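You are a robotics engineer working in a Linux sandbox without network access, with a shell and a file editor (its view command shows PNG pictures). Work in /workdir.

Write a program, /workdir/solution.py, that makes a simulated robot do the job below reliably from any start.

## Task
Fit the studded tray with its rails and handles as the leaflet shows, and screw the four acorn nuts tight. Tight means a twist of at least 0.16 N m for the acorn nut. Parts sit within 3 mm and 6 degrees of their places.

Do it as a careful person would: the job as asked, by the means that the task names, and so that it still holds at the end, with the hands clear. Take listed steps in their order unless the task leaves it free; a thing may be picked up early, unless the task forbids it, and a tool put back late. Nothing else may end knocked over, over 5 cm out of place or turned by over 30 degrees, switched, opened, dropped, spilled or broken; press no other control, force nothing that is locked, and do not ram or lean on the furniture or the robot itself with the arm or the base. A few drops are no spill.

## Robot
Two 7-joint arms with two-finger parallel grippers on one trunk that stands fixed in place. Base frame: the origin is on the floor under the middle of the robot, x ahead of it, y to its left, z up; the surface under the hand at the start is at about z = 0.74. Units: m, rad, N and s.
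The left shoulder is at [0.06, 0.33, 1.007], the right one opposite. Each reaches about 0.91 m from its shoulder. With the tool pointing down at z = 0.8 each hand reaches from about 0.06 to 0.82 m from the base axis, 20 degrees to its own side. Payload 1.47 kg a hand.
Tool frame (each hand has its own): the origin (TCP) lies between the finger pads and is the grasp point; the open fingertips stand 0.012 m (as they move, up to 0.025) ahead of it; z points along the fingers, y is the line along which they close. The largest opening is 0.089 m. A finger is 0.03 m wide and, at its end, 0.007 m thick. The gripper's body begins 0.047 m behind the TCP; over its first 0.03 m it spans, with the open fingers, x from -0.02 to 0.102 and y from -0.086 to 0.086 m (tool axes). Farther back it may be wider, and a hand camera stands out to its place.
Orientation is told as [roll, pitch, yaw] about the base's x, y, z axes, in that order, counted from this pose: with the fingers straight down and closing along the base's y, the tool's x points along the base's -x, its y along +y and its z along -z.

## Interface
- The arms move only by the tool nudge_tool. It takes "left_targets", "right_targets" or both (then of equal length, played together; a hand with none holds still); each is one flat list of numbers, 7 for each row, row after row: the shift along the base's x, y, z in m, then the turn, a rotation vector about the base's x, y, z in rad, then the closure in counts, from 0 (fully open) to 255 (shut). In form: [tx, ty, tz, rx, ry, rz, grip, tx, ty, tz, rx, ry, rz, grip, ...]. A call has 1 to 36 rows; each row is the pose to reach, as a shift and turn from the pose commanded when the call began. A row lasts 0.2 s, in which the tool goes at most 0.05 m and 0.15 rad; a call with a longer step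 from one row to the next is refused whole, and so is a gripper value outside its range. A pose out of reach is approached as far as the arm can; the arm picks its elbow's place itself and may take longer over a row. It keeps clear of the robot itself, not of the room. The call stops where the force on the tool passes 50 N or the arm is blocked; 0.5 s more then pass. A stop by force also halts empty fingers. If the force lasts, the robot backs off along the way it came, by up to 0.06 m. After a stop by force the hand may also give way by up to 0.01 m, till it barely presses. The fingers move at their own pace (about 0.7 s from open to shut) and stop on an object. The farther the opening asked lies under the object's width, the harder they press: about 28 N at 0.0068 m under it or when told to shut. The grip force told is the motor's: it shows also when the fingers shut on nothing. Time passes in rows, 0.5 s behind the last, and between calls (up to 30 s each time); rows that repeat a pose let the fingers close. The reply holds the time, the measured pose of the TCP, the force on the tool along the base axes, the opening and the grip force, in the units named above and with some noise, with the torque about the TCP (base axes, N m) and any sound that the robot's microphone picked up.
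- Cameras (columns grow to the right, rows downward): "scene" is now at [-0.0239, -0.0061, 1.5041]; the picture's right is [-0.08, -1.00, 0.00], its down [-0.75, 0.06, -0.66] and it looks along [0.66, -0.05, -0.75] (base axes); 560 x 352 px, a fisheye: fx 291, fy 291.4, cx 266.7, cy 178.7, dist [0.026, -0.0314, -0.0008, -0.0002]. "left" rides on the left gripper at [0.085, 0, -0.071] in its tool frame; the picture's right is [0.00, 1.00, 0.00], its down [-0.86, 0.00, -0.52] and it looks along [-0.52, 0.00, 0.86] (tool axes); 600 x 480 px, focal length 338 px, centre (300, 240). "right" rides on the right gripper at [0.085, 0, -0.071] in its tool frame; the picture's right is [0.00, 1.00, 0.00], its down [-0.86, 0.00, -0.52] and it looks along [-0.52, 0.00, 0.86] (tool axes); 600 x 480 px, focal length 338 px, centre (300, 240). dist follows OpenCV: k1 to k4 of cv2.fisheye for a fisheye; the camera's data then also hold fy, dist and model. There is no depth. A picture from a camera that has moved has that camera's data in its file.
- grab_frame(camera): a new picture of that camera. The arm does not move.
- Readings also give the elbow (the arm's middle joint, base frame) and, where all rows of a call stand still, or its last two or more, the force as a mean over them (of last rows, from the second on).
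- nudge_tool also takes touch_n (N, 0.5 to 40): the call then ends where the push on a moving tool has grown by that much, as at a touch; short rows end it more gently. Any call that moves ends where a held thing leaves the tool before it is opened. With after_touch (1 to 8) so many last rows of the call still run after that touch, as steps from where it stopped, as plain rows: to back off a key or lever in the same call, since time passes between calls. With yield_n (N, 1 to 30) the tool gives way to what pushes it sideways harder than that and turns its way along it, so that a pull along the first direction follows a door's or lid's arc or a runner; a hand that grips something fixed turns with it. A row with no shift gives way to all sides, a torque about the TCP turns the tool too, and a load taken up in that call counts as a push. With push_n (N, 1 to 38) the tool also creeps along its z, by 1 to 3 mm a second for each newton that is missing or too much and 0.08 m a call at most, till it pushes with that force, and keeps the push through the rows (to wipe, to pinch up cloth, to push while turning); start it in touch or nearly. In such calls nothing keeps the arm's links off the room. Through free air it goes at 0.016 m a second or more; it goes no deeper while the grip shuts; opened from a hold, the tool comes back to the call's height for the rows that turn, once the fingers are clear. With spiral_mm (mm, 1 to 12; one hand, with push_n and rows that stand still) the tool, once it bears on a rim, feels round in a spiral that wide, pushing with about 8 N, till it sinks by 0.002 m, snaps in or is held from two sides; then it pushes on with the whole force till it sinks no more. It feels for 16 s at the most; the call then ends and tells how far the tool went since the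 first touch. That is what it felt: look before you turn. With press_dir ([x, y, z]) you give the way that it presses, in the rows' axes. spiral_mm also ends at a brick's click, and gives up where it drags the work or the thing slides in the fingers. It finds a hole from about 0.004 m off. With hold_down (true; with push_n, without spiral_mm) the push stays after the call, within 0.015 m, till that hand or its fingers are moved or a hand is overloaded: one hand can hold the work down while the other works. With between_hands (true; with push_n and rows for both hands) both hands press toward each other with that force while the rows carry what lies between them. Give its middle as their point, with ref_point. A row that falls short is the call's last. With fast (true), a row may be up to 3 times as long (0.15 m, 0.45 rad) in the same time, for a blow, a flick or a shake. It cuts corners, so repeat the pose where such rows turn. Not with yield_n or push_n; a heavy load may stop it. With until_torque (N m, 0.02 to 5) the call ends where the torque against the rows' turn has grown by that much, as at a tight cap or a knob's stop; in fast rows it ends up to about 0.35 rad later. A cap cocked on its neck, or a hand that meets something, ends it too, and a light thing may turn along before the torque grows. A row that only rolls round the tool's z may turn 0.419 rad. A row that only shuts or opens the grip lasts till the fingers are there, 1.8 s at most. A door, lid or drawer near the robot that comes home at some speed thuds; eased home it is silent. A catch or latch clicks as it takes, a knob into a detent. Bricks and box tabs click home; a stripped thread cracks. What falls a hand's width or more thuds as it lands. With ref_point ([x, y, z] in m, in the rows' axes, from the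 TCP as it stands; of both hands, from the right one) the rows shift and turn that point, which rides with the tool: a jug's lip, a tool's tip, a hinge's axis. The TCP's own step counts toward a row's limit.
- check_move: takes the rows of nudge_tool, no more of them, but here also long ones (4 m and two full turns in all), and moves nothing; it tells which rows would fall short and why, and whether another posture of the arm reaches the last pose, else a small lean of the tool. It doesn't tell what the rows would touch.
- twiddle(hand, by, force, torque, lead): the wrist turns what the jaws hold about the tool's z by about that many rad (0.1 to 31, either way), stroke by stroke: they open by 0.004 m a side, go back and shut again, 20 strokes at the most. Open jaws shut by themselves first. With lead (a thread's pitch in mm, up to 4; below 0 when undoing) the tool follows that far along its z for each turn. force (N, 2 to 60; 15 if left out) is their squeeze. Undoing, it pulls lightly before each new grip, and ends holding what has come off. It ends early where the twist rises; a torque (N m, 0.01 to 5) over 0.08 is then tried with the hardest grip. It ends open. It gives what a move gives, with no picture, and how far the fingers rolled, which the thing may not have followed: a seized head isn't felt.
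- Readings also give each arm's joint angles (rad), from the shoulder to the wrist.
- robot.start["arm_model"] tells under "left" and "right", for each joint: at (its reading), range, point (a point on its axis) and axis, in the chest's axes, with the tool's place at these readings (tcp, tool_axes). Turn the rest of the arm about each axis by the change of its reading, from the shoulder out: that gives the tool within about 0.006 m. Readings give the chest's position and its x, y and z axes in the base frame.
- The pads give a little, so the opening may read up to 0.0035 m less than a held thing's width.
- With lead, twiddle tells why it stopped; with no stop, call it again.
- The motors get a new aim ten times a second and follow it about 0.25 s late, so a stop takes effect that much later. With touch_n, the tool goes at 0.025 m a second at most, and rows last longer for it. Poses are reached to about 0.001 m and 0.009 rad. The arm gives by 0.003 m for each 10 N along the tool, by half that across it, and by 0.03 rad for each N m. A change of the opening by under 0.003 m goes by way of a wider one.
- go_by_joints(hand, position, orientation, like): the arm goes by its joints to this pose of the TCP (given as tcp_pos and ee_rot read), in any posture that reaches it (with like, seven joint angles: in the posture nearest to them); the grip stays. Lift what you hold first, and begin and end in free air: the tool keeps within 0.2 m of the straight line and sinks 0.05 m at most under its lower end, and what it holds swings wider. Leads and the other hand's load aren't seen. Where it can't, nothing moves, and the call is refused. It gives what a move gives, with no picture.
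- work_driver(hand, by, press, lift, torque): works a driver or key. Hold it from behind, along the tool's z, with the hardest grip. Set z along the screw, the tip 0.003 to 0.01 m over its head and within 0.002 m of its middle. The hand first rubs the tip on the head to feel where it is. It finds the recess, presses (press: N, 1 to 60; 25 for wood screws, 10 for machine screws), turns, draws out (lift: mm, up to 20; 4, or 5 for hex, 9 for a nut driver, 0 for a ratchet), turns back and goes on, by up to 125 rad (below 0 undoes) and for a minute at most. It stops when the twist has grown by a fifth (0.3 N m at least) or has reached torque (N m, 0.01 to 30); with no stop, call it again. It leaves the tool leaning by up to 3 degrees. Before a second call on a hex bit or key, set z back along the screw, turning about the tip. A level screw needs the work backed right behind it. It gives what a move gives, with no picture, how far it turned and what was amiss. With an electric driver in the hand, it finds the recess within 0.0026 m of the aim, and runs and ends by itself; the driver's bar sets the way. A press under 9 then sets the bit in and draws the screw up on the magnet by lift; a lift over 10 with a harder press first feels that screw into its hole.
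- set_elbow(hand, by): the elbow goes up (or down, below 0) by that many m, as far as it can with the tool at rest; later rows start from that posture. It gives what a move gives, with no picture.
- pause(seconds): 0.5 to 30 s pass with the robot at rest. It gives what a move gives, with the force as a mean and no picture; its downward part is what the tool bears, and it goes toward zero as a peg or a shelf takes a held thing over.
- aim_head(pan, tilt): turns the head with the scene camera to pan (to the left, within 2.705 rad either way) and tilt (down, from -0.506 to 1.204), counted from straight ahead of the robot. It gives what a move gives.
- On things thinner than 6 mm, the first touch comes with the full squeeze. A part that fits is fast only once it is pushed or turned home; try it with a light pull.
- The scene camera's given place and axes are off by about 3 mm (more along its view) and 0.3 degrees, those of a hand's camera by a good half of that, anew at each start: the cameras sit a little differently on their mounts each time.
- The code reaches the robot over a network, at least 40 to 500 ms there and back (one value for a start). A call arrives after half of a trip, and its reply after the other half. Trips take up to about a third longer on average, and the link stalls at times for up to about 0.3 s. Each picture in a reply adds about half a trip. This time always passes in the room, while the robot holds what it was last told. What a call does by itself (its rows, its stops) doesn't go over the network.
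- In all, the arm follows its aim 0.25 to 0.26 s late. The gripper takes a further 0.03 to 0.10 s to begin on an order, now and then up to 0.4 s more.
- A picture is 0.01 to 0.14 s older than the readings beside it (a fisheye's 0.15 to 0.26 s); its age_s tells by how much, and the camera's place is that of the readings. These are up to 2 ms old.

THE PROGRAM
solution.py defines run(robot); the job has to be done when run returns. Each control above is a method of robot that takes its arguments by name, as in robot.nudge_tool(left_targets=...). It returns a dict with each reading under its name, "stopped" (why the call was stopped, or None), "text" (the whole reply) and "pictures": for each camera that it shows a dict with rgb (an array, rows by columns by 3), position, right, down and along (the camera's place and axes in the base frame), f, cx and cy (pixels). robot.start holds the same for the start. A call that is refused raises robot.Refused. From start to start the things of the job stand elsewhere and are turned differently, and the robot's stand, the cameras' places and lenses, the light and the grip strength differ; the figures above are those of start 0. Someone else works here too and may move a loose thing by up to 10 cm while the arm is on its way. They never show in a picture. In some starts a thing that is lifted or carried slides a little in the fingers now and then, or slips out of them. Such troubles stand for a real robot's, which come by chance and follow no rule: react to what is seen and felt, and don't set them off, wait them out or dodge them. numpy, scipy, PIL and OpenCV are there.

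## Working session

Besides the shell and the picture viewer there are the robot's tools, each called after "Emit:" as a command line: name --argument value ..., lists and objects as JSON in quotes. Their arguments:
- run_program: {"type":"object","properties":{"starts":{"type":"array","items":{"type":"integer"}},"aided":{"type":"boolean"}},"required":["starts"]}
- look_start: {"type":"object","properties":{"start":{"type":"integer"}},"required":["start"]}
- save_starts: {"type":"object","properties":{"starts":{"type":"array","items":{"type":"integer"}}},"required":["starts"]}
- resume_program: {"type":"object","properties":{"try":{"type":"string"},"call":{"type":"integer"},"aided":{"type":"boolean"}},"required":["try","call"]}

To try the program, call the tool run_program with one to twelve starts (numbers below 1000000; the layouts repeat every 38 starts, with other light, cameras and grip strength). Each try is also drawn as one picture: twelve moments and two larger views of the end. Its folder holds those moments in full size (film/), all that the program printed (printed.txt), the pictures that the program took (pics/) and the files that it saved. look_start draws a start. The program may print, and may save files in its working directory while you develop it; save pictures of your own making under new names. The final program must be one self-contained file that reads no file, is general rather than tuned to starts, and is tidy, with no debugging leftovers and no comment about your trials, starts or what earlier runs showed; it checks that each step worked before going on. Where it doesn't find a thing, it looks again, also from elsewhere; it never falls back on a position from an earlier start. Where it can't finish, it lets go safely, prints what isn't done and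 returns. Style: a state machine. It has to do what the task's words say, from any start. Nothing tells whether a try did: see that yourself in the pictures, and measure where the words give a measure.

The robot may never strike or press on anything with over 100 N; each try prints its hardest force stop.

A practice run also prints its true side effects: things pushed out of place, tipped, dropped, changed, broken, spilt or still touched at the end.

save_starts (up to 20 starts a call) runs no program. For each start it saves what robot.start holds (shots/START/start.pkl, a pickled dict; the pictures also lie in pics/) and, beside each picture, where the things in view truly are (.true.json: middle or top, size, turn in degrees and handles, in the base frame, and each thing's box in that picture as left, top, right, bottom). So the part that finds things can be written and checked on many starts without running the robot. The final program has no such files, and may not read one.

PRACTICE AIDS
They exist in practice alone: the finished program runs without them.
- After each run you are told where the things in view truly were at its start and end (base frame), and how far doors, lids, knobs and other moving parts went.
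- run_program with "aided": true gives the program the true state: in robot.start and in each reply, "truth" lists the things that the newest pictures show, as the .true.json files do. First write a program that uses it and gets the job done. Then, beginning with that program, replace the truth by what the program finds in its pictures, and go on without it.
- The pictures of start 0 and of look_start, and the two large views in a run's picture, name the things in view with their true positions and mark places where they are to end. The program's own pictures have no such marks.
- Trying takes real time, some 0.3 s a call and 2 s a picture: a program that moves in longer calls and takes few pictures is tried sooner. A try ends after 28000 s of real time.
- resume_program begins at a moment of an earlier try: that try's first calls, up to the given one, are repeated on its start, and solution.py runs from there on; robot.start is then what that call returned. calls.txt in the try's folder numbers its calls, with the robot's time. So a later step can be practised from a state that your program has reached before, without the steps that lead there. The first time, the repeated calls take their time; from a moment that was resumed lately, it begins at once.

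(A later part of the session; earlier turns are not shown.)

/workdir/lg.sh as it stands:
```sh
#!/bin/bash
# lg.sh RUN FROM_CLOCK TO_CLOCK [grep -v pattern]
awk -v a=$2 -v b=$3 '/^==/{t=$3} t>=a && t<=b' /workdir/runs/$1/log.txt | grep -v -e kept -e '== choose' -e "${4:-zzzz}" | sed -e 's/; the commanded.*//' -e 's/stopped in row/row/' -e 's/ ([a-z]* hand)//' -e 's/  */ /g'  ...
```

Emit:
run_program --starts '[53,70]' --aided true

```text
start 53: the program crashed; ended at 2992 s after 1388 calls; force stops 0; side effects: acorn is still touched; picture: runs/022_start53/film.png
truly, at the start (base frame, m): studded tray middle [0.395, 0.004, 0.784], turned 9.0 degrees; brass baluster middle [0.402, 0.311, 0.766], turned 39.0 degrees; brass baluster middle [0.571, 0.274, 0.766], turned 21.0 degrees; brass baluster middle [0.598, 0.2, 0.766], turned -159.0 degrees; brass baluster middle [0.644, 0.246, 0.766], turned -44.0 degrees; side rail middle [0.583, 0.03, 0.764], turned -90.0 degrees; arched handle middle [0.406, 0.227, 0.777], turned 0.0 degrees; side rail middle [0.627, 0.03, 0.764], turned -90.0 degrees; arched handle middle [0.406, -0.155, 0.777], turned 180.0 degrees; acorn nut middle [0.593, -0.169, 0.767], turned 158.0 degrees; acorn nut middle [0.352, -0.204, 0.767], turned 114.0 degrees; acorn nut middle [0.468, -0.291, 0.755], turned 79.0 degrees; acorn nut middle [0.423, -0.283, 0.755], turned 63.0 degrees; green work board middle [0.465, 0.03, 0.75], turned -90.0 degrees; tumbler middle [0.525, -0.332, 0.769], turned -90.0 degrees; tumbler middle [0.606, -0.332, 0.769], turned -90.0 degrees
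truly, at the end (base frame, m): studded tray middle [0.414, 0.008, 0.784], turned 3.0 degrees; brass baluster middle [0.298, -0.07, 0.777], turned -85.0 degrees; brass baluster middle [0.538, -0.059, 0.777], turned -53.0 degrees; brass baluster middle [0.531, 0.085, 0.777], turned 11.0 degrees; side rail middle [0.411, 0.08, 0.795], turned 3.0 degrees; arched handle middle [0.534, 0.014, 0.824], turned -88.0 degrees; side rail middle [0.417, -0.064, 0.795], turned 3.0 degrees; arched handle middle [0.294, 0.003, 0.824], turned -88.0 degrees; acorn nut middle [0.538, -0.058, 0.822], turned -162.0 degrees; acorn nut middle [0.291, 0.075, 0.822], turned 140.0 degrees; acorn nut middle [0.298, -0.069, 0.822], turned -85.0 degrees; acorn nut middle [0.531, 0.086, 0.822], turned 59.0 degrees; green work board middle [0.466, 0.03, 0.75], turned -90.0 degrees; unfinished tray middle [0.675, 0.525, 0.761], turned -150.0 degrees; wing nut middle [0.303, 0.775, 0.753], turned -90.0 degrees; tumbler middle [0.606, -0.332, 0.769], turned -90.0 degrees
truly, parts that move: brown carton left top flap turns from 90 (shut) to 0 (open) degrees: 0 at the start, 0 to 0 on the way, 0 at the end; brown carton left wall turns from 90 (shut) to 0 (open) degrees: 2 at the start, 2 to 2 on the way, 2 at the end
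carry: the handle has slid in the fingers
pick: the nut has moved
carry: the right arm was stopped: stopped in row 7 (right hand): the held thing left the tool; the commanded pose is now the measured one
carry: the left arm was stopped: stopped in row 7 (left hand): the held thing left the tool; the commanded pose is now the measured one
screw: nudge_tool was refused: row 1 steps farther than a row can; nothing moved
Traceback (most recent call last):
  File "solution.py", line 1469, in run
    Job(robot).run()
    ~~~~~~~~~~~~~~^^
  File "solution.py", line 1053, in run
    state = state()
  File "solution.py", line 1568, in screw
    for f in {1: (full, shut, fast, deep, twid), 2: (shut, full, twid), 3: (twid, full, shut), 4: (full, fast, deep, shut)}[NUTS[0]]:
             ~~~~~~~~~~~~~~~~~~~~~~~~~~~~~~~~~~~~~~~~~~~~~~~~~~~~~~~~~~~~~~~~~~~~~~~~~~~~~~~~~~~~~~~~~~~~~~~~~~~~~~~~~~~~~~^^^^^^^^^
KeyError: 5

start 70: the program ran to its end; ended at 2086 s after 1159 calls; force stops 0; side effects: none; picture: runs/022_start70/film.png
truly, at the start (base frame, m): studded tray middle [0.435, 0.08, 0.784], turned -90.0 degrees; brass baluster middle [0.32, 0.185, 0.766], turned -94.0 degrees; brass baluster middle [0.666, 0.26, 0.749], turned -90.0 degrees; brass baluster middle [0.259, 0.382, 0.754], turned -87.0 degrees; brass baluster middle [0.34, 0.304, 0.766], turned -11.0 degrees; side rail middle [0.583, 0.08, 0.764], turned -90.0 degrees; arched handle middle [0.435, 0.27, 0.777], turned 0.0 degrees; side rail middle [0.627, 0.08, 0.764], turned -90.0 degrees; arched handle middle [0.418, -0.148, 0.777], turned 33.0 degrees; acorn nut middle [0.317, 0.041, 0.767], turned -65.0 degrees; acorn nut middle [0.497, -0.233, 0.755], turned -6.0 degrees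; acorn nut middle [0.3, -0.028, 0.767], turned 29.0 degrees; acorn nut middle [0.374, -0.242, 0.755], turned -106.0 degrees; green work board middle [0.465, 0.08, 0.75], turned -90.0 degrees; tumbler middle [0.525, -0.282, 0.769], turned -90.0 degrees; tumbler middle [0.606, -0.282, 0.769], turned -90.0 degrees
truly, at the end (base frame, m): studded tray middle [0.434, 0.078, 0.784], turned -89.0 degrees; brass baluster middle [0.36, 0.196, 0.777], turned -139.0 degrees; brass baluster middle [0.364, -0.043, 0.777], turned -56.0 degrees; brass baluster middle [0.508, -0.042, 0.777], turned -56.0 degrees; side rail middle [0.506, 0.078, 0.795], turned 91.0 degrees; arched handle middle [0.435, -0.042, 0.824], turned 1.0 degrees; side rail middle [0.363, 0.076, 0.795], turned 91.0 degrees; arched handle middle [0.433, 0.197, 0.824], turned -180.0 degrees; acorn nut middle [0.361, 0.197, 0.822], turned -80.0 degrees; acorn nut middle [0.505, 0.198, 0.822], turned 171.0 degrees; acorn nut middle [0.508, -0.042, 0.822], turned 61.0 degrees; acorn nut middle [0.364, -0.043, 0.822], turned 171.0 degrees; shipping label middle [0.643, -0.57, 0.815], turned -90.0 degrees; brown carton left top flap middle [0.492, -0.59, 0.748], turned to 0.0 degrees (shut 90.0, open 0.0); brown carton left wall middle [0.415, -0.59, 0.748], turned to 2.0 degrees (shut 90.0, open 0.0); tumbler middle [0.525, -0.444, 0.769], turned -90.0 degrees
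truly, parts that move: brown carton left top flap turns from 90 (shut) to 0 (open) degrees: 0 at the start, 0 to 0 on the way, 0 at the end; brown carton left wall turns from 90 (shut) to 0 (open) degrees: 2 at the start, 2 to 2 on the way, 2 at the end; brown carton front top flap turns from 90 (shut) to 0 (open) degrees: 0 at the start, 0 to 0 on the way, 0 at the end
pick: something is in the way of the fingers
inspect: the nut is not where it was
The tray is done.
```

```bash
cd /workdir && grep -E "^  X|^    .*twid|^    " runs/022_start70/log.txt | cut -c1-330 | sed -e 's/  */ /g' | head -190
```

```text
 X run24 hand -34.7 nut 41.0 z 0.8230 T 0.030 w 0.0245 G 27.4 [0.1 0.2 0.6]
 X run25 hand -34.7 nut -27.0 z 0.8230 T 0.000 w 0.0247 G 27.9 [ 2.8 1.4 -0.2]
 X run26 hand -34.5 nut -95.0 z 0.8230 T 0.020 w 0.0250 G 27.2 [-2.3 -0.7 2.7]
 X run27 hand -34.5 nut -163.0 z 0.8230 T -0.030 w 0.0249 G 27.7 [ 0.9 1.3 -1.7]
 X run28 hand -34.4 nut 128.0 z 0.8220 T 0.020 w 0.0249 G 27.3 [2.9 1.1 0.8]
 X shut hand 34.0 nut 128.0 z 0.8220 T -0.010 w 0.0246 G 28.0 [ 1.2 -2.6 0. ]
 X step hand 27.8 nut 122.0 z 0.8220 T 0.000 w 0.0246 G 27.5 [ 0.7 -4.1 1.4]
 X step hand 20.6 nut 115.0 z 0.8220 T 0.020 w 0.0246 G 27.6 [ 0.2 -3. -0.4]
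 X step hand 13.6 nut 108.0 z 0.8220 T 0.050 w 0.0246 G 28.0 [-0.4 -2.4 1.4]
 X step hand 7.2 nut 102.0 z 0.8220 T 0.020 w 0.0246 G 28.0 [ 0.5 -4.5 0.7]
 X step hand -0.1 nut 95.0 z 0.8220 T -0.010 w 0.0246 G 27.9 [-1.7 -5.2 0.3]
 X step hand -7.0 nut 88.0 z 0.8220 T 0.040 w 0.0246 G 27.9 [ 0.3 -4.3 -1.9]
 X step hand -13.6 nut 82.0 z 0.8220 T -0.010 w 0.0246 G 27.8 [ 2.6 -0.4 -2.6]
 X step hand -20.8 nut 74.0 z 0.8220 T -0.010 w 0.0246 G 27.9 [ 2.3 -1. -3.2]
 X step hand -27.7 nut 68.0 z 0.8220 T 0.020 w 0.0246 G 28.0 [ 0.9 -4.5 -1.3]
 X step hand -34.3 nut 61.0 z 0.8220 T 0.040 w 0.0246 G 27.9 [ 2.7 -3. -3.2]
 X shut hand 34.3 nut 61.0 z 0.8220 T 0.000 w 0.0248 G 27.6 [-0.5 -2.7 0.4]
 X step hand 27.3 nut 54.0 z 0.8220 T 0.020 w 0.0248 G 27.5 [-0.2 -2.7 1. ]
 X step hand 20.8 nut 48.0 z 0.8220 T 0.000 w 0.0248 G 27.2 [-2.2 -4.4 2.3]
 X step hand 13.8 nut 42.0 z 0.8220 T 0.020 w 0.0248 G 27.6 [-2.8 -6.5 2.2]
 X step hand 6.7 nut 35.0 z 0.8220 T 0.030 w 0.0248 G 27.2 [-1.5 -2.8 1. ]
 X step hand 0.2 nut 29.0 z 0.8220 T -0.020 w 0.0248 G 27.6 [-1.8 -3.8 0.3]
 X step hand -7.2 nut 21.0 z 0.8220 T -0.020 w 0.0248 G 27.2 [ 0.6 1. -2.5]
 X step hand -13.7 nut 16.0 z 0.8220 T 0.010 w 0.0248 G 28.2 [ 0.3 1.1 -3.3]
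 X step hand -20.7 nut 9.0 z 0.8220 T 0.050 w 0.0248 G 27.6 [-0.1 1.4 -3. ]
 X step hand -27.5 nut 3.0 z 0.8230 T -0.080 w 0.0248 G 27.7 [-0.4 2.9 -4.1]
 X step hand -34.4 nut -4.0 z 0.8220 T 0.040 w 0.0248 G 28.1 [-0.7 1.9 -4.5]
 X shut hand 34.3 nut -4.0 z 0.8220 T 0.010 w 0.0246 G 27.8 [-0.2 -0.4 0.3]
 X step hand 27.7 nut -10.0 z 0.8220 T 0.010 w 0.0246 G 27.8 [ 0.1 -1.9 1. ]
 X step hand 20.6 nut -16.0 z 0.8220 T 0.040 w 0.0246 G 27.8 [-0.5 -2.3 -0.1]
 X step hand 13.8 nut -22.0 z 0.8220 T 0.030 w 0.0246 G 27.2 [ 0. -3.2 0. ]
 X step hand 6.5 nut -29.0 z 0.8220 T 0.030 w 0.0246 G 27.6 [-0.7 0.4 -1.3]
 X step hand 0.4 nut -35.0 z 0.8220 T 0.040 w 0.0242 G 28.1 [-0.8 -3.4 -1.9]
 X step hand -6.9 nut -42.0 z 0.8230 T 0.080 w 0.0242 G 27.8 [ 0.3 -0.3 -4.4]
 X step hand -13.9 nut -48.0 z 0.8220 T 0.090 w 0.0242 G 27.6 [ 0.4 -1.8 -3.2]
 X step hand -20.7 nut -54.0 z 0.8220 T 0.110 w 0.0242 G 27.8 [ 1.7 -1.7 -4.2]
 X step hand -27.0 nut -59.0 z 0.8230 T 0.140 w 0.0242 G 28.0 [ 2.3 -1.5 -4.6]
 X step hand -34.7 nut -65.0 z 0.8220 T 0.200 w 0.0245 G 28.5 [ 0.8 -0.5 -4.6]
 X shut hand 34.6 nut -65.0 z 0.8220 T 0.070 w 0.0244 G 28.4 [-0.5 0.2 0.1]
 X step hand 27.9 nut -69.0 z 0.8220 T 0.290 w 0.0246 G 28.5 [-1.3 -0.2 0.5]
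 X step hand 20.1 nut -69.0 z 0.8220 T 0.130 w 0.0246 G 28.1 [-0.2 1.9 -0.3]
 X step hand 13.6 nut -69.0 z 0.8220 T 0.030 w 0.0246 G 27.8 [-1.7 1.1 -0.5]
 X step hand 7.1 nut -69.0 z 0.8220 T 0.240 w 0.0246 G 27.9 [-1.4 2.9 -0.1]
 X step hand 0.4 nut -70.0 z 0.8220 T 0.220 w 0.0246 G 28.0 [ 0. 3.8 -0.3]
 X step hand -6.9 nut -70.0 z 0.8220 T 0.110 w 0.0246 G 27.7 [-1. 3.8 0.2]
 X step hand -14.0 nut -70.0 z 0.8220 T 0.120 w 0.0244 G 27.3 [-0.3 2.3 -0.8]
 X step hand -20.5 nut -70.0 z 0.8220 T 0.240 w 0.0249 G 28.1 [ 1.1 2.1 -1.3]
 X step hand -27.8 nut -71.0 z 0.8220 T 0.160 w 0.0249 G 27.6 [-0.7 1.8 -1.7]
 X step hand -34.7 nut -71.0 z 0.8220 T 0.080 w 0.0249 G 27.6 [ 0.4 -0.7 -2. ]
 X full hand -34.4 nut -77.0 z 0.8220 T 0.170 w 0.0248 G 26.6 [-0.1 -4. 3.8]
 X full hand -34.5 nut -77.0 z 0.8220 T 0.160 w 0.0251 G 27.6 [-1.3 -0.5 3.8]
 X full hand -34.5 nut -78.0 z 0.8220 T 0.130 w 0.0247 G 27.7 [0. 1.2 1. ]
 X gap0 hand -34.1 nut -78.0 z 0.8220 T 0.180 w 0.0247 G 28.0 [-1.8 -3.4 2. ]
 X gap0 hand -34.1 nut -79.0 z 0.8220 T 0.200 w 0.0249 G 27.8 [ 1.1 -1.6 2.3]
 X gap0 hand -34.3 nut -79.0 z 0.8220 T 0.180 w 0.0250 G 27.6 [ 0.8 -3. 5.1]
 X fast hand -33.9 nut -79.0 z 0.8220 T 0.100 w 0.0247 G 27.7 [-0.2 -0.3 -0.3]
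 X fast hand -34.5 nut -80.0 z 0.8220 T 0.200 w 0.0247 G 28.1 [ 1.1 3.9 -0.1]
 X dz-3 hand -34.3 nut -80.0 z 0.8220 T 0.130 w 0.0249 G 27.9 [-1. -3.3 0.4]
 X dz+3 hand -34.4 nut -80.0 z 0.8220 T 0.190 w 0.0250 G 28.1 [-0.8 3. -0.2]
 X pre hand 11.1 nut -80.0 z 0.8220 T -0.010 w 0.0308 G 0.0 [-0.7 -0.1 0.5]
 0.5, 0.4, -0.9] | right_mean force: [-0.16, 0.28, -0.28] | right_wrist_torque: [0.02, 0.01, -0.01] | right_gripper_width: 0.0378 | right_grip_force: 0.0 | right_joint angles: [0.791, 0.616, 0.326, 1.578, -0.216, 0.984, 1.391] | right_elbow: [0.199, -0.1703, 1.2173] | chest position: [0.0001, 0.0, 1.0069] | chest axes: [[1.0,
 X twiddle hand -12.0 nut -80.0 z 0.8220 T -0.010 w 0.0378 G 0.0 [ 0.5 0.4 -0.9]
 X pre hand 11.5 nut -80.0 z 0.8220 T 0.030 w 0.0305 G 0.0 [ 0.2 0.3 -1. ]
 _wrist_torque: [0.0, 0.0, -0.01] | right_gripper_width: 0.0378 | right_grip_force: 0.1 | right_joint angles: [0.782, 0.616, 0.339, 1.578, -0.236, 0.988, 1.269] | right_elbow: [0.1967, -0.1695, 1.2188] | chest position: [0.0001, 0.0, 1.0069] | chest axes: [[1.0, 0.0, 0.0], [0.0, 1.0, 0.0], [0.0, 0.0, 1.0]] | head pan, tilt: [
 X twiddle hand -4.2 nut -80.0 z 0.8220 T -0.010 w 0.0378 G 0.1 [0.4 0.5 0.7]
 X open hand -0.2 nut -80.0 z 0.8220 T 0.040 w 0.0310 G 0.2 [-0.7 -0.6 0.3]
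 X run24 hand -34.3 nut 178.0 z 0.8230 T 0.050 w 0.0246 G 27.9 [ 3.4 -1. 0.7]
 X run25 hand -34.5 nut 109.0 z 0.8230 T 0.060 w 0.0248 G 27.8 [-2.1 2.2 -0.5]
 X run26 hand -34.8 nut 41.0 z 0.8230 T 0.020 w 0.0249 G 27.3 [ 0.2 -1.6 -0.8]
 X run27 hand -34.6 nut -27.0 z 0.8230 T 0.050 w 0.0247 G 27.7 [0.1 2.8 0.1]
 X run28 hand -34.6 nut -95.0 z 0.8220 T -0.020 w 0.0247 G 27.6 [ 0.4 -1. -0.8]
 X full hand -34.3 nut -163.0 z 0.8220 T -0.030 w 0.0248 G 27.7 [ 0.1 0.2 -2.7]
 X full hand -34.1 nut 128.0 z 0.8220 T -0.050 w 0.0246 G 27.0 [-0.1 -0.1 0.4]
 X full hand -34.0 nut 71.0 z 0.8220 T 0.180 w 0.0247 G 28.1 [0.4 0. 0.3]
 X gap0 hand -34.2 nut 62.0 z 0.8220 T 0.110 w 0.0251 G 27.7 [-0.5 -2.4 3.1]
 X gap0 hand -34.7 nut 62.0 z 0.8220 T -0.060 w 0.0245 G 28.4 [-1.5 0.2 -2. ]
 X gap0 hand -34.3 nut 61.0 z 0.8220 T 0.120 w 0.0247 G 27.6 [ 0.4 -2.5 5.2]
 X full hand -34.5 nut 61.0 z 0.8220 T 0.070 w 0.0249 G 27.7 [ 0.2 -0.7 -0.5]
 X full hand -34.5 nut 61.0 z 0.8220 T 0.100 w 0.0247 G 27.4 [ 0.5 -1.2 -0.1]
 X full hand -34.7 nut 60.0 z 0.8220 T 0.020 w 0.0251 G 27.8 [ 0.6 -3. -1. ]
 X pre hand 11.1 nut 60.0 z 0.8220 T 0.010 w 0.0313 G 0.1 [-0.3 -0.5 0. ]
 rist_torque: [-0.02, -0.02, 0.01] | right_gripper_width: 0.0377 | right_grip_force: 0.1 | right_joint angles: [0.511, 0.351, 0.068, 1.958, -0.037, 0.834, 0.567] | right_elbow: [0.1879, -0.2554, 1.2635] | chest position: [0.0001, 0.0, 1.0069] | chest axes: [[1.0, 0.0, 0.0], [0.0, 1.0, 0.0], [0.0, 0.0, 1.0]] | head pan, tilt: 
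 X twiddle hand 1.6 nut 60.0 z 0.8220 T 0.010 w 0.0377 G 0.1 [ 0.3 0.1 -0.4]
 X pre hand 11.2 nut 60.0 z 0.8220 T 0.040 w 0.0307 G 0.0 [ 0. -0.1 -0.5]
 wrist_torque: [-0.01, 0.0, 0.01] | right_gripper_width: 0.0375 | right_grip_force: 0.1 | right_joint angles: [0.513, 0.354, 0.066, 1.953, -0.038, 0.841, 0.592] | right_elbow: [0.1913, -0.2522, 1.2642] | chest position: [0.0001, 0.0, 1.0069] | chest axes: [[1.0, 0.0, 0.0], [0.0, 1.0, 0.0], [0.0, 0.0, 1.0]] | head pan, tilt: [
 X twiddle hand 0.2 nut 60.0 z 0.8220 T 0.010 w 0.0375 G 0.1 [ 0.1 -0.8 0.1]
 X open hand 0.2 nut 60.0 z 0.8220 T -0.020 w 0.0309 G 0.0 [-0.3 0.6 0.4]
 X run24 hand -35.2 nut -76.0 z 0.8230 T 0.060 w 0.0252 G 28.1 [-0.5 -4.5 2. ]
 X run25 hand -34.9 nut -145.0 z 0.8230 T 0.000 w 0.0247 G 27.2 [-0.9 0.7 0.6]
 X run26 hand -34.6 nut 147.0 z 0.8230 T 0.040 w 0.0250 G 27.9 [ 2.8 -1.9 0.5]
 X run27 hand -34.5 nut 78.0 z 0.8230 T 0.010 w 0.0248 G 27.2 [-2.4 0.3 1.4]
 X run28 hand -34.9 nut 9.0 z 0.8220 T 0.010 w 0.0250 G 27.5 [-0.7 -2.9 1.4]
 X shut hand 34.4 nut 8.0 z 0.8220 T 0.010 w 0.0248 G 27.4 [-1.4 1.1 -0.3]
 X step hand 27.3 nut 1.0 z 0.8220 T 0.030 w 0.0248 G 27.3 [-1.4 1.5 3.6]
 X step hand 20.3 nut -6.0 z 0.8220 T 0.060 w 0.0248 G 27.0 [-2.1 -1.7 4.7]
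 X step hand 14.1 nut -12.0 z 0.8220 T 0.040 w 0.0248 G 27.1 [-3. 0.6 7.9]
 X step hand 6.6 nut -20.0 z 0.8220 T 0.030 w 0.0248 G 27.4 [-1.8 -1.5 7.8]
 X step hand 0.0 nut -26.0 z 0.8220 T 0.030 w 0.0248 G 26.6 [-2.7 -3.7 13.1]
 X step hand -6.6 nut -33.0 z 0.8220 T 0.030 w 0.0248 G 27.1 [-4.5 -4.2 15.7]
 X step hand -13.8 nut -40.0 z 0.8220 T 0.040 w 0.0248 G 26.8 [-3.9 -5.3 16.8]
 X step hand -20.6 nut -47.0 z 0.8220 T 0.020 w 0.0248 G 26.8 [-5.9 -5.4 20.3]
 X step hand -27.9 nut -54.0 z 0.8220 T 0.000 w 0.0248 G 26.5 [-5.9 -4.8 20.1]
 X step hand -34.4 nut -61.0 z 0.8220 T 0.060 w 0.0248 G 27.0 [-4.4 -8.9 21.2]
 X shut hand 34.5 nut -61.0 z 0.8220 T 0.010 w 0.0248 G 27.2 [-1.4 1.7 0.2]
 X step hand 27.1 nut -68.0 z 0.8220 T 0.020 w 0.0248 G 27.7 [-3.2 0.7 1.3]
 X step hand 20.8 nut -74.0 z 0.8220 T -0.010 w 0.0248 G 27.5 [-2.9 -1.1 1.8]
 X step hand 13.4 nut -82.0 z 0.8220 T 0.010 w 0.0248 G 27.6 [-3. -2.4 1.8]
 X step hand 7.1 nut -88.0 z 0.8220 T 0.020 w 0.0248 G 28.3 [-4.1 -5.1 4.9]
 X step hand -0.0 nut -95.0 z 0.8220 T 0.010 w 0.0248 G 27.8 [-4.2 -5.5 4.8]
 X step hand -7.1 nut -103.0 z 0.8220 T 0.020 w 0.0248 G 28.1 [-4.3 -7.9 6. ]
 X step hand -13.4 nut -109.0 z 0.8220 T 0.010 w 0.0248 G 28.0 [-3.8 -6.4 5.3]
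 X step hand -21.1 nut -117.0 z 0.8220 T 0.020 w 0.0248 G 28.0 [-4.3 -8.9 6.4]
 X step hand -27.1 nut -123.0 z 0.8220 T 0.020 w 0.0248 G 28.4 [-3.5 -8.4 3.9]
 X step hand -34.5 nut -130.0 z 0.8220 T -0.020 w 0.0248 G 27.2 [-3.7 -7.8 3.9]
 X shut hand 34.1 nut -110.0 z 0.8220 T -0.010 w 0.0245 G 27.8 [ 0.3 -2.1 0. ]
 X step hand 27.5 nut -117.0 z 0.8220 T 0.020 w 0.0245 G 27.4 [-0.2 -0.9 -0.6]
 X step hand 20.7 nut -124.0 z 0.8220 T 0.020 w 0.0245 G 28.2 [1.2 0.6 0.3]
 X step hand 13.6 nut -131.0 z 0.8220 T 0.060 w 0.0245 G 27.7 [ 2.4 -0.5 0.2]
 X step hand 6.9 nut -138.0 z 0.8220 T 0.030 w 0.0245 G 27.8 [ 2.2 -0.2 -0.2]
 X step hand 0.0 nut -144.0 z 0.8220 T -0.040 w 0.0245 G 27.5 [2.6 0.9 0.1]
 X step hand -6.8 nut -151.0 z 0.8220 T 0.060 w 0.0245 G 27.7 [ 1. -2.1 0. ]
 X step hand -13.5 nut -158.0 z 0.8220 T 0.130 w 0.0245 G 27.5 [-1.8 -2.5 -1.3]
 X step hand -20.4 nut -165.0 z 0.8220 T 0.130 w 0.0245 G 28.2 [-3.5 -1.9 -1.1]
 X step hand -27.2 nut -171.0 z 0.8220 T 0.170 w 0.0248 G 27.6 [-5.4 -1.5 -0.8]
 X step hand -34.6 nut -176.0 z 0.8220 T 0.210 w 0.0248 G 28.3 [-4. -2.6 -2.7]
 X pre hand 11.0 nut -176.0 z 0.8220 T 0.000 w 0.0311 G 0.0 [ 0.2 0.6 -0.3]
 [-0.2, -0.2, 0.1] | right_mean force: [0.08, 0.05, -0.02] | right_wrist_torque: [0.03, -0.04, -0.02] | right_gripper_width: 0.038 | right_grip_force: 0.1 | right_joint angles: [0.4, 0.026, 0.358, 2.407, -0.014, 0.712, 0.976] | right_elbow: [0.1058, -0.2892, 1.2959] | chest position: [0.0001, 0.0, 1.0069] | chest axes: [[1.0,
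 X twiddle hand -11.9 nut -177.0 z 0.8220 T -0.020 w 0.0380 G 0.1 [-0.2 -0.2 0.1]
 X pre hand 11.4 nut -177.0 z 0.8220 T 0.000 w 0.0309 G 0.1 [ 0.4 1. -0.2]
 ht_wrist_torque: [0.02, -0.01, 0.0] | right_gripper_width: 0.0376 | right_grip_force: 0.1 | right_joint angles: [0.394, 0.021, 0.361, 2.407, -0.01, 0.716, 0.7] | right_elbow: [0.1046, -0.2948, 1.2968] | chest position: [0.0001, 0.0, 1.0069] | chest axes: [[1.0, 0.0, 0.0], [0.0, 1.0, 0.0], [0.0, 0.0, 1.0]] | head pan, tilt: [
 X twiddle hand 3.6 nut 174.0 z 0.8220 T 0.000 w 0.0376 G 0.1 [ 0.6 -0.3 -0.4]
 X full hand -34.5 nut 172.0 z 0.8220 T 0.160 w 0.0248 G 27.0 [-0.5 -1.2 3. ]
 X full hand -34.2 nut 172.0 z 0.8220 T 0.120 w 0.0247 G 28.5 [1.4 1.1 2.9]
 X full hand -34.5 nut 171.0 z 0.8220 T 0.150 w 0.0251 G 28.1 [-2.4 -2.4 3.7]
 X gap0 hand -34.2 nut 171.0 z 0.8220 T 0.100 w 0.0246 G 28.0 [ 0.5 -2.7 0.3]
 X gap0 hand -34.5 nut 171.0 z 0.8220 T 0.120 w 0.0246 G 28.7 [-1.8 -2. 1.1]
 X gap0 hand -34.6 nut 170.0 z 0.8220 T 0.090 w 0.0249 G 27.9 [-1.9 -2.6 0.2]
 X open hand 0.2 nut 170.0 z 0.8220 T -0.030 w 0.0309 G 0.1 [-0.3 -0.3 -0.3]
 X run24 hand -34.7 nut -69.0 z 0.8230 T 0.020 w 0.0246 G 27.9 [ 0.7 -4.5 1. ]
 X run25 hand -34.7 nut -138.0 z 0.8230 T -0.010 w 0.0250 G 28.0 [-1.2 0.1 0.6]
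 X run26 hand -34.5 nut 155.0 z 0.8230 T 0.010 w 0.0247 G 27.5 [ 1.7 -1.5 0. ]
 X run27 hand -34.7 nut 86.0 z 0.8230 T 0.010 w 0.0246 G 27.6 [ 2.5 -1.2 0.2]
 X run28 hand -34.4 nut 20.0 z 0.8220 T 0.000 w 0.0248 G 28.1 [-2.7 2.7 0.2]
 X full hand -34.4 nut -48.0 z 0.8220 T -0.030 w 0.0248 G 27.7 [ 0.7 -0.6 -1.5]
 X full hand -34.4 nut -116.0 z 0.8220 T -0.010 w 0.0250 G 28.0 [ 0.9 0.4 -1.8]
 X full hand -34.1 nut -179.0 z 0.8220 T 0.270 w 0.0243 G 27.4 [-1.5 2. 3. ]
 X full hand -33.7 nut -179.0 z 0.8220 T 0.110 w 0.0248 G 28.0 [-2.1 1.1 -0.1]
 X full hand -33.9 nut -180.0 z 0.8220 T 0.210 w 0.0245 G 27.8 [-0.1 -0.8 -0.1]
 X full hand -34.0 nut 180.0 z 0.8220 T 0.150 w 0.0241 G 27.7 [-3.3 -1.4 -0.2]
 X fast hand -34.3 nut 178.0 z 0.8220 T -0.020 w 0.0245 G 27.7 [-1.4 -1. -1.5]
 X fast hand -34.4 nut 173.0 z 0.8220 T 0.100 w 0.0247 G 28.2 [0.2 1. 0.6]
 X dz-3 hand -34.3 nut 172.0 z 0.8220 T 0.080 w 0.0250 G 27.9 [ 1.1 1.2 -0.5]
 X dz+3 hand -34.7 nut 172.0 z 0.8220 T 0.100 w 0.0248 G 27.6 [ 0.5 0.5 -1. ]
 X gap0 hand -34.5 nut 172.0 z 0.8220 T 0.130 w 0.0248 G 28.4 [-0.1 -0.2 4.2]
 X gap0 hand -34.3 nut 171.0 z 0.8220 T 0.180 w 0.0247 G 27.9 [ 1.2 -0.4 2.1]
 X gap0 hand -34.3 nut 171.0 z 0.8220 T 0.130 w 0.0249 G 27.5 [-1.1 0.4 2.4]
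 X open hand 0.0 nut 171.0 z 0.8220 T 0.020 w 0.0311 G 0.0 [ 0.2 0.5 -0.7]
```

```bash
cd /workdir && grep -E "^  X" runs/022_start53/log.txt | grep -v -e run2[4-7] | sed -e 's/  */ /g' -e 's/ z 0.82[0-9]*//' -e 's/ \[.*//' -e 's/ X //' -e 's/ w 0.0[0-9]*//' -e 's/\.0 T/ T/'| awk '{printf "%s %s n%s T%s G%s | ", $1,$3,$5,$7,$9; if(NR%6==0) print ""}'; echo; grep -h "gripped" runs/021_start*/log.txt | awk '{print $NF}' | sort -n | awk '{a[NR]=$1} END{print a[1],a[int(NR/10)],a[int(NR/4)],a[int(NR/2)],a[NR]}'; for d in runs/02[01]_*; do echo $d $(grep gripped $d/log.txt | awk '{s+=$NF;n++} END{print s/n}'); done
```

```text
shut 34.1 n-45 T0.000 G24.8 | step 27.5 n-51 T-0.040 G24.9 | step 20.3 n-58 T-0.020 G25.1 | step 14.1 n-64 T0.010 G25.4 | step 6.7 n-71 T0.030 G24.6 | step 0.2 n-77 T0.000 G25.1 | 
step -6.9 n-84 T0.010 G24.8 | step -13.6 n-91 T0.010 G24.7 | step -20.7 n-98 T0.020 G24.8 | step -27.5 n-105 T0.030 G24.5 | step -34.4 n-111 T0.060 G24.6 | shut 34.3 n-111 T0.010 G24.9 | 
step 27.6 n-117 T0.000 G24.6 | step 20.2 n-125 T0.020 G24.8 | step 14.0 n-131 T-0.020 G24.9 | step 6.9 n-138 T0.040 G24.6 | step -0.0 n-145 T0.020 G24.4 | step -7.2 n-152 T-0.010 G24.0 | 
step -13.3 n-158 T0.000 G24.7 | step -20.8 n-165 T0.060 G24.7 | step -27.6 n-172 T0.070 G24.8 | step -34.4 n-179 T-0.010 G24.7 | shut 34.3 n-178 T-0.020 G24.3 | step 27.4 n175 T0.020 G25.2 | 
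step 20.9 n169 T0.000 G24.9 | step 13.8 n162 T0.010 G24.9 | step 6.6 n155 T0.020 G24.6 | step -0.0 n149 T0.030 G24.9 | step -6.7 n143 T0.070 G25.0 | step -13.8 n136 T0.040 G24.6 | 
step -20.7 n129 T0.020 G25.0 | step -27.3 n122 T0.030 G24.6 | step -34.3 n115 T0.000 G24.9 | shut 34.2 n116 T-0.030 G24.8 | step 27.9 n109 T0.000 G25.4 | step 20.6 n102 T0.050 G25.0 | 
step 13.7 n95 T0.000 G24.8 | step 7.1 n89 T0.010 G24.8 | step -0.0 n82 T-0.010 G24.8 | step -6.9 n75 T-0.020 G24.7 | step -13.7 n68 T0.020 G25.1 | step -20.6 n61 T-0.010 G24.5 | 
step -27.5 n54 T0.020 G25.4 | step -34.2 n48 T0.000 G24.7 | full -34.4 n-17 T0.030 G24.1 | full -34.3 n-86 T-0.010 G24.0 | full -34.4 n-147 T0.160 G24.9 | gap0 -34.0 n-151 T0.230 G24.4 | 
gap0 -34.4 n-155 T0.220 G24.4 | gap0 -34.6 n-156 T0.180 G24.6 | fast -34.5 n-158 T0.170 G25.0 | fast -34.5 n-162 T0.260 G25.1 | dz-3 -34.3 n-162 T0.260 G24.4 | dz+3 -34.3 n-163 T0.210 G25.0 | 
pre 11.1 n-163 T-0.030 G0.1 | twiddle -12.0 n-162 T-0.020 G0.3 | pre 11.2 n-162 T0.020 G0.0 | twiddle -0.6 n-163 T0.020 G0.1 | open -0.0 n-163 T0.010 G0.0 | run28 -34.4 n-23 T0.020 G25.0 | 
full -34.8 n-91 T0.060 G25.1 | full -34.7 n-159 T0.050 G24.5 | full -34.4 n144 T0.250 G24.3 | gap0 -33.9 n143 T0.320 G24.3 | gap0 -34.2 n142 T0.310 G25.4 | gap0 -34.3 n142 T0.320 G25.1 | 
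full -34.4 n141 T0.300 G24.9 | full -34.6 n141 T0.230 G24.7 | full -34.2 n140 T0.300 G25.1 | pre 10.9 n140 T0.010 G0.0 | twiddle 8.9 n140 T0.040 G0.0 | pre 11.7 n140 T-0.020 G0.0 | 
twiddle -11.4 n140 T-0.020 G0.1 | open -0.0 n140 T0.020 G0.1 | run28 -34.5 n-92 T-0.010 G24.6 | shut 34.3 n-92 T0.020 G24.8 | step 27.9 n-98 T0.010 G24.9 | step 20.5 n-105 T0.000 G24.3 | 
step 13.6 n-110 T0.020 G25.4 | step 7.0 n-116 T-0.020 G24.1 | step -0.2 n-123 T0.020 G24.9 | step -6.9 n-130 T-0.020 G24.9 | step -13.7 n-136 T-0.030 G24.9 | step -20.5 n-143 T-0.020 G25.0 | 
step -27.6 n-149 T0.010 G25.1 | step -34.5 n-156 T0.010 G24.9 | shut 34.2 n-156 T0.030 G25.0 | step 27.5 n-163 T0.060 G24.5 | step 20.9 n-170 T0.070 G24.7 | step 13.4 n-177 T0.050 G25.0 | 
step 6.8 n177 T0.070 G24.6 | step 0.1 n170 T0.060 G24.6 | step -6.7 n163 T0.060 G25.2 | step -14.0 n156 T0.050 G25.1 | step -20.8 n150 T0.010 G24.8 | step -27.3 n143 T-0.050 G24.9 | 
step -34.3 n136 T-0.020 G24.2 | shut 33.8 n141 T0.000 G24.6 | step 27.9 n135 T-0.010 G25.2 | step 20.5 n127 T0.010 G24.9 | step 13.8 n121 T-0.040 G24.7 | step 7.1 n114 T-0.010 G24.8 | 
step -0.3 n106 T0.030 G24.8 | step -6.9 n100 T0.060 G25.1 | step -13.7 n93 T0.030 G24.6 | step -20.4 n86 T0.110 G24.8 | step -27.7 n80 T0.160 G24.3 | step -34.4 n79 T0.090 G24.7 | 
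shut 34.5 n79 T0.060 G25.0 | step 27.6 n79 T0.120 G24.6 | step 20.6 n79 T0.130 G25.1 | step 14.3 n77 T0.230 G24.8 | step 6.6 n76 T0.140 G24.4 | step 0.2 n76 T0.140 G24.8 | 
step -7.0 n76 T0.260 G24.6 | step -13.7 n75 T0.210 G24.7 | step -20.9 n75 T-0.010 G25.1 | step -27.9 n75 T0.110 G24.6 | step -33.8 n75 T0.250 G24.6 | pre 11.7 n74 T0.000 G0.0 | 
twiddle -10.2 n74 T-0.020 G0.1 | pre 11.5 n74 T0.020 G0.1 | twiddle -18.8 n74 T-0.010 G0.1 | full -34.5 n61 T0.140 G24.6 | full -34.2 n61 T0.070 G23.8 | full -34.5 n61 T0.120 G24.9 | 
full -34.4 n60 T0.130 G24.8 | fast -34.3 n60 T0.110 G25.1 | fast -34.1 n60 T0.140 G24.7 | dz-3 -34.2 n60 T-0.010 G25.0 | dz+3 -34.4 n59 T0.150 G24.8 | gap0 -34.5 n59 T0.140 G24.7 | 
gap0 -34.5 n59 T0.120 G25.0 | gap0 -34.5 n59 T0.070 G24.7 | open -0.3 n59 T0.010 G0.0 | run28 -34.9 n109 T0.000 G24.7 | full -34.4 n40 T-0.050 G24.6 | full -34.4 n-28 T0.000 G25.2 | 
full -34.5 n-85 T0.110 G24.4 | 
0.1 21.3 24.0 26.7 28.7
runs/020_start0 27.0308
runs/020_start1 22.9105
runs/020_start13 26.875
runs/020_start22 26.2312
runs/020_start30 22.65
runs/020_start8 27.7
runs/021_start44 27.175
runs/021_start46 25.3538
runs/021_start47 27.2462
runs/021_start48 25.25
runs/021_start50 21.5
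runs/021_start52 27.5889
runs/021_start53 24.3308
runs/021_start57 27.3933
runs/021_start58 27.1714
runs/021_start64 27.275
runs/021_start70 27.2857
runs/021_start74 20.6615
```

```bash
cd /workdir && for r in 021_start52 021_start58 021_start57 020_start22; do echo == $r; grep -n -A14 "seen rail" runs/$r/log.txt | grep -E "plan|gripped|left the|!!!!|held|set down" | cut -c1-230 | head -14; done; grep -c "left the tool" runs/02*/log.txt | tr '\n' ' '
```

```text
== 021_start52
199-  plan right 0.40 gap 0.0210 lean [ 0.   -0.35] held [ 0.  0. 20.] seat None [ 0.7725 -0.2575  0.759 ] 22
203-  gripped 0.0140 shift [-0.0798 -0.      0.9084] [ 0.3 -0.5 -0.4] 27.6
206-  set down [-0.4618  0.0768 -1.1649] 0.0121
211-  plan right 0.63 gap 0.0210 lean [0. 0.] held [-30.   0.  23.] seat 5 [ 0.667  -0.0851  0.795 ] 0
215-  gripped 0.0119 shift [-0.1051 -0.      0.5982] [-0.9  0.4 -0.3] 28.4
217-  kept 029_held call 401
218-  held 0.76 0.81 fit [-0.6419  0.75   -0.7668] true (array([-1.082 ,  0.1205,  0.6001]), 0) 0.0119 [ 0.2  0.  -0.8] [ 0.663  0.717 -0.442  1.396  0.319  1.096  2.004]
232-  plan right -0.10 gap 0.0210 lean [0.   0.45] held [ 0.   0.  21.5] seat None [ 0.7405 -0.0975  0.759 ] 22
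236-  gripped 0.0129 shift [ 0.0515 -0.      0.64  ] [0.9 0.1 2.1] 26.6
238-   #437 nudge 849.7000 r [0.8172, -0.0694, 0.8503] F [0.7, -0.3, -1.3] T [0.0, -0.02, 0.0] w 0.0028 stopped in row 1 (right hand): the held thing left the tool; the comma  
239-!!!! carry the right arm was stopped: stopped in row 1 (right hand): the held thing left the tool; the commanded pose is now the measured one
== 021_start58
109-  plan left 2.97 gap 0.0210 lean [ 0.   -0.45] held [ 0.   0.  21.5] seat None [0.5105 0.1865 0.759 ] 22
113-  gripped 0.0128 shift [ 0.6233 -0.      0.6463] [-0.8  0.3  2.4] 27.7
115-   #217 nudge 419.8000 l [0.7235, 0.0589, 0.8836] F [0.8, 0.2, -0.1] T [-0.02, 0.01, -0.06] w 0.0008 stopped in row 9 (left hand): the held thing left the tool; the comman EXTRA {'heard': 'thud'} [0.768, 0.819, -0.531, 1.279, 
116-!!!! carry the left arm was stopped: stopped in row 9 (left hand): the held thing left the tool; the commanded pose is now the measured one
140-  plan left 1.84 gap 0.0210 lean [ 0.   -0.45] held [34.   0.  21.5] seat None [0.511  0.1865 0.759 ] 22
144-  gripped 0.0130 shift [0.5721 0.     0.3062] [-0.2  0.6  2.6] 25.8
147-  set down [-0.67    1.2316 -0.8771] 0.0121
152-  plan left 1.94 gap 0.0210 lean [0. 0.] held [-4.  0. 23.] seat 4 [0.5648 0.0238 0.795 ] 0
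156-  gripped 0.0120 shift [-0.249   0.     -0.2264] [ 0.5 -0.2  0.3] 25.3
158-  kept 025_held call 298
159-  held 0.81 0.84 fit [ 1.6549 -0.      1.5244] true (array([-1.6993, -0.3392,  0.0004]), 0) 0.0120 [ 0.   0.  -0.7] [ 0.614  0.501 -0.094  1.672  0.058  0.974  2.091]
== 021_start57
145-  plan left 3.05 gap 0.0210 lean [0.   0.35] held [ 0.  0. 20.] seat None [0.513  0.1235 0.759 ] 22
149-  gripped 0.0125 shift [ 0.4573 -0.      0.6671] [ 0.1 -0.2  2.4] 24.8
152-  set down [ 1.3072 -0.2131 -0.6521] 0.0120
157-  plan left 1.81 gap 0.0210 lean [0. 0.] held [ 0.  0. 23.] seat 4 [0.5626 0.0791 0.795 ] 0
161-  gripped 0.0120 shift [ 0.2442 -0.      0.4751] [0.6 0.5 0.3] 28.0
163-  kept 026_held call 289
164-  held 0.86 0.89 fit [1.1285 0.25   0.9881] true (array([-0.5999,  0.1445, -0.3002]), 0) 0.0120 [-0.2  0.8 -1.4] [ 0.482  0.428 -0.023  1.81   0.009  0.902  2.028]
178-  plan left 2.38 gap 0.0210 lean [ 0.   -0.45] held [ 0.   0.  21.5] seat None [ 0.513  -0.0325  0.759 ] 22
182-  gripped 0.0133 shift [ 0.9692 -0.     -0.8099] [ 0.5 -0.4  2.8] 28.0
185-  set down [-0.4426 -1.6583  0.1597] 0.0120
190-  plan left 0.98 gap 0.0210 lean [0. 0.] held [30.  0. 23.] seat 5 [0.7066 0.0791 0.795 ] 0
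194-  gripped 0.0118 shift [-0.3722 -0.      0.7773] [-0.2  0.9 -0.1] 24.9
196-  kept 032_held call 344
197-  held 0.88 0.89 fit [ 0.4328 -0.25    0.2504] true (array([-0.8801, -1.251 ,  0.145 ]), 0) 0.0118 [ 0.   1.2 -1.4] [ 0.41   0.873 -0.147  1.07   0.126  1.204 -1.295]
== 020_start22
108-  plan right 2.35 gap 0.0210 lean [ 0.   -0.35] held [ 0.  0. 20.] seat None [ 0.5175 -0.2255  0.759 ] 22
112-  gripped 0.0140 shift [ 1.0495  0.     -0.0525] [-0.2  0.5  0.9] 26.8
115-  set down [ 1.1738 -0.3532 -0.8392] 0.0120
120-  plan right 1.83 gap 0.0210 lean [0. 0.] held [ 0.  0. 23.] seat 4 [ 0.5638 -0.0693  0.795 ] 0
124-  gripped 0.0120 shift [-0.4847 -0.      1.4635] [ 0.   0.  -0.8] 23.2
126-  kept 022_held call 225
127-  held 0.73 0.76 fit [ 1.3221 -0.5     1.1466] true (array([-0.2985, -0.0286, -0.3953]), 0) 0.0120 [-0.3  0.6 -1.7] [ 0.485  0.436 -0.01   1.772  0.01   0.932  2.04 ]
141-  plan right 1.68 gap 0.0210 lean [0.   0.45] held [ 0.   0.  21.5] seat None [ 0.5175 -0.2255  0.759 ] 22
145-  gripped 0.0146 shift [ 1.2572 -0.     -0.4589] [ 0.  -0.1 -0.1] 27.1
148-  set down [-0.6539  0.6926 -0.0938] 0.0124
153-  plan right 1.24 gap 0.0210 lean [0. 0.] held [ 0.  0. 23.] seat 5 [ 0.7078 -0.0693  0.795 ] 0
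157-  gripped 0.0121 shift [0.0962 0.     0.764 ] [0.4 0.3 0.9] 24.1
159-  kept 028_held call 281
160-  held 0.50 0.79 fit [0.1892 2.5    0.1634] true (array([-0.7487,  0.7724, -0.1001]), 0) 0.0121 [-0.1 -0.1 -2. ] [ 0.091  1.058  0.665  0.869 -0.583  1.365 -0.981]
runs/020_start0/log.txt:4 runs/020_start1/log.txt:0 runs/020_start13/log.txt:0 runs/020_start22/log.txt:0 runs/020_start30/log.txt:0 runs/020_start8/log.txt:5 runs/021_start44/log.txt:0 runs/021_start46/log.txt:0 runs/021_start47/log.txt:0 runs/021_start48/log.txt:0 runs/021_start50/log.txt:4 runs/021_start52/log.txt:6 runs/021_start53/log.txt:2 runs/021_start57/log.txt:0 runs/021_start58/log.txt:2 runs/021_start64/log.txt:0 runs/021_start70/log.txt:0 runs/021_start74/log.txt:0 runs/022_start53/log.txt:4 runs/022_start70/log.txt:0 
```

```bash
cd /workdir && for f in runs/02[0-2]*/log.txt; do awk -v f=$f '/seen /{k=$2} /  plan/{p=$0} /gripped/{g=$2} /^== carry/{t=$3} /!!!! (carry|slide_on|start_nut)/{print substr(f,6,11), k, "t0",t, g, substr(p,8,75), "|", substr($0,6,75)}' $f; done | sed -e 's/  */ /g'
```

```text
020_start8/ handle t0 977.3000 0.0085 right 2.97 gap 0.0160 lean [0. 1.5708] held [70. 0. 18.5] seat None | carry the right arm was stopped: stopped in row 1 (right hand): the held th
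020_start8/ nut t0 1481.0000 0.0246 right 1.42 gap 0.0330 lean [0. 0.] held [ 0. 0. 22.] seat 8 [0.325 0.0254 | start_nut the nut does not meet its stud
020_start8/ nut t0 1611.6000 0.0243 left 1.63 gap 0.0330 lean [0. 0.] held [ 0. 0. 22.] seat 8 [0.3248 0.0257 | carry the left arm was stopped: stopped in row 1 (left hand): the held thin
020_start8/ nut t0 1730.1000 0.0246 right 1.85 gap 0.0330 lean [0. 0.] held [ 0. 0. 22.] seat 8 [0.3251 0.0256 | start_nut the nut does not meet its stud
020_start8/ nut t0 2108.7000 0.0248 left 2.07 gap 0.0330 lean [0. 0.] held [ 0. 0. 22.] seat 8 [0.3252 0.0257 | start_nut the nut does not meet its stud
020_start8/ nut t0 2257.0000 0.0248 right 2.26 gap 0.0330 lean [0. 0.] held [ 0. 0. 22.] seat 8 [0.3127 0.0245 | start_nut the nut does not meet its stud
020_start8/ nut t0 2706.2000 0.0246 right 2.47 gap 0.0330 lean [0. 0.] held [ 0. 0. 22.] seat 9 [0.3256 0.1673 | start_nut the right arm cannot hold its pose
020_start8/ nut t0 2718.9000 0.0246 right 2.47 gap 0.0330 lean [0. 0.] held [ 0. 0. 22.] seat 9 [0.3256 0.1673 | carry the right arm fell short
021_start50 nut t0 747.7000 0.0249 right 1.53 gap 0.0330 lean [0. 0.] held [ 0. 0. 19.] seat 9 [ 0.5924 -0.00 | carry the right arm was stopped: stopped in row 2 (right hand): the held th
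021_start50 nut t0 2307.7000 0.0248 right 3.25 gap 0.0330 lean [0. 0.] held [ 0. 0. 19.] seat 9 [ 0.5896 -0.00 | carry the right arm was stopped: stopped in row 2 (right hand): the held th
021_start52 baluster t0 328.5000 0.0181 left 2.32 gap 0.0255 lean [0. 0.] held [ 0. 0. 20.] seat 0 [0.5608 0.0688 | carry the left arm was stopped: stopped in row 1 (left hand): the held thin
021_start52 baluster t0 441.6000 0.0177 right 1.11 gap 0.0255 lean [-0.3 0. ] held [-8. 0. 21.5] seat 2 [ 0.635 | carry the right arm was stopped: stopped in row 21 (right hand): the held t
021_start52 rail t0 847.4000 0.0129 right -0.10 gap 0.0210 lean [0. 0.45] held [ 0. 0. 21.5] seat None [ 0 | carry the right arm was stopped: stopped in row 1 (right hand): the held th
021_start53 baluster t0 535.6000 0.0182 left 2.26 gap 0.0255 lean [0. 0.] held [ 0. 0. 20.] seat 3 [0.2948 0.0738 | carry the left arm was stopped: stopped in row 11 (left hand): the held thi
021_start58 rail t0 415.5000 0.0128 left 2.97 gap 0.0210 lean [ 0. -0.45] held [ 0. 0. 21.5] seat None [0. | carry the left arm was stopped: stopped in row 9 (left hand): the held thin
022_start53 handle t0 741.5000 0.0151 left 2.66 gap 0.0235 lean [0. 0.] held [ 0. 0. 55.3] seat 7 [0.2984 0.00 | carry the handle has slid in the fingers
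022_start53 nut t0 1065.1000 0.0249 right 1.35 gap 0.0330 lean [0. 0.] held [ 0. 0. 19.] seat 11 [0.2936 0.074 | carry the right arm was stopped: stopped in row 7 (right hand): the held th
022_start53 nut t0 1206.8000 0.0245 left 1.40 gap 0.0330 lean [0. 0.] held [ 0. 0. 19.] seat 11 [0.2934 0.0746 | carry the left arm was stopped: stopped in row 7 (left hand): the held thin
```

```bash
cd /workdir && for r in 74 50 53; do echo == $r; grep -E "found|== survey" runs/021_start$r/log.txt | awk '/== survey/{n++; printf "\nS%d:", n; next} {e=sqrt($(NF-4)^2+$(NF-3)^2); if (e>6) printf " [%s t%s c%s (%s %s %s)]", $2,$3,$4,$5,$6,$7}'; echo; done | cut -c1-600; ./lg.sh 021_start74 330 520 | grep -v -e '^ found' | head -50
```

```text
== 74

S1: [baluster t0 c0.79 ([0.775 0.1945 0.766)]
S2: [nut t90 c0.33 ([ 0.664 -0.144)] [rail t0 c0.56 ([0.7349 0.0034 0.764)]
S3: [nut t0 c0.42 ([0.863 0.0165 0.755)] [rail t0 c0.69 ([0.7332 0.0024 0.764)] [nut t90 c0.30 ([ 0.6605 -0.147)]
S4: [handle t13 c0.40 ([0.6716 0.0169 0.729)]
S5: [nut t90 c0.33 ([0.662 0.102 0.764])] [baluster t90 c0.46 ([ 0.6655 -0.0315)] [nut t90 c0.28 ([ 0.664 -0.14)] [nut t52 c0.28 ([ 0.6625 -0.0485)]
S6: [baluster t90 c0.24 ([ 0.664 -0.051)] [nut t90 c0.24 ([ 0.659 -0.147)] [baluster t0 c0.27 ([0.667 0.1 0.766])] [handle t7 c0.24 ([0.6698 0.0445 0.741)]
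S7: [nut t90 c0.39 ([ 0.659 -0.1465)] [nut t90 c0.30 ([0.661 0.1035 0.764)] [handle t14 c0.26 ([ 0.6671 -0.0651)]
S8: [baluster t90 c0.27 ([0.666 0.09 0.761])] [nut t90 c0.29 ([ 0.659 -0.1465)]
S9: [baluster t90 c0.32 ([0.6665 0.0905 0.761)] [baluster t90 c0.21 ([0.6665 0.065 0.772)] [nut t90 c0.26 ([ 0.657 -0.148)]
S10: [nut t90 c0.35 ([0.6625 0.1015 0.764)] [baluster t90 c0.36 ([0.6665 0.051 0.761)] [nut t90 c0.30 ([0.6685 0.024 0.764)] [nut t90 c0.31 ([ 0.658 -0.1475)] [nut t90 c0.21 ([0.6655 0.0375 0.764)]
S11: [baluster t90 c0.23 ([0.666 0.0905 0.761)] [nut t90 c0.28 ([ 0.6595 -0.146)]
S12: [baluster t90 c0.28 ([0.667 0.0855 0.761)]
== 50

S1: [baluster t0 c0.78 ([0.676 0.1745 0.766)]
S2: [baluster t0 c0.78 ([0.675 0.1745 0.766)]
S3: [baluster t90 c0.30 ([ 0.4775 -0.2145)]
S4: [baluster t0 c0.33 ([ 0.4725 -0.2195)] [nut t90 c0.23 ([ 0.5935 -0.0005)] [baluster t90 c0.24 ([ 0.597 -0.0105)]
S5: [baluster t90 c0.34 ([0.5895 0. 0.772)] [nut t90 c0.25 ([ 0.469 -0.219)]
S6: [baluster t0 c0.32 ([ 0.7935 -0.27)] [nut t90 c0.27 ([ 0.471 -0.2185)]
S7: [nut t90 c0.36 ([ 0.469 -0.219)] [handle t6 c0.22 ([ 0.5658 -0.0753)]
== 53

S1: [baluster t0 c0.80 ([0.6435 0.246 0.766)] [baluster t0 c0.77 ([0.5975 0.2 0.766)]
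S2: [baluster t0 c0.78 ([0.571 0.2745 0.766)] [baluster t0 c0.82 ([0.6435 0.246 0.766)]
S3:
== recover 342.8000 left
== survey 342.8000 left
 board 0.6108 [ 0.61 -0.016 0.752]
 tray 3 3 128 31 shift 4.63 err -0.4 -0.3 0.0 tilt 0
!!!! choose no loose baluster is in sight
== recover 398.5000 right
== survey 398.5000 right
 board 0.6024 [ 0.612 -0.015 0.752]
 tray 3 3 134 32 shift 5.24 err -0.3 -0.4 0.0 tilt 0
== inspect 476.7000 left
 seen baluster 0 0.73 [0.7383 0.1237 0.766 ] err -0.7 -0.3 0.0 tilt 0 moved 0.4 3
 plan left 2.00 gap 0.0255 lean [-0.3 0. ] held [ 8. 0. 20.] seat 3 [ 0.5127 -0.1403 0.777 ] 0
== pick 510.2000 left
 hover 0.62 [0. 0. 0.] pose [ 0.377 0.899 0. 1.161 -0.325 0.988 -1.806] ease 0.68
 gripped 0.0177 shift [-0.0895 0. 0.5454] [-0.5 1.3 -0.6] 21.1
```

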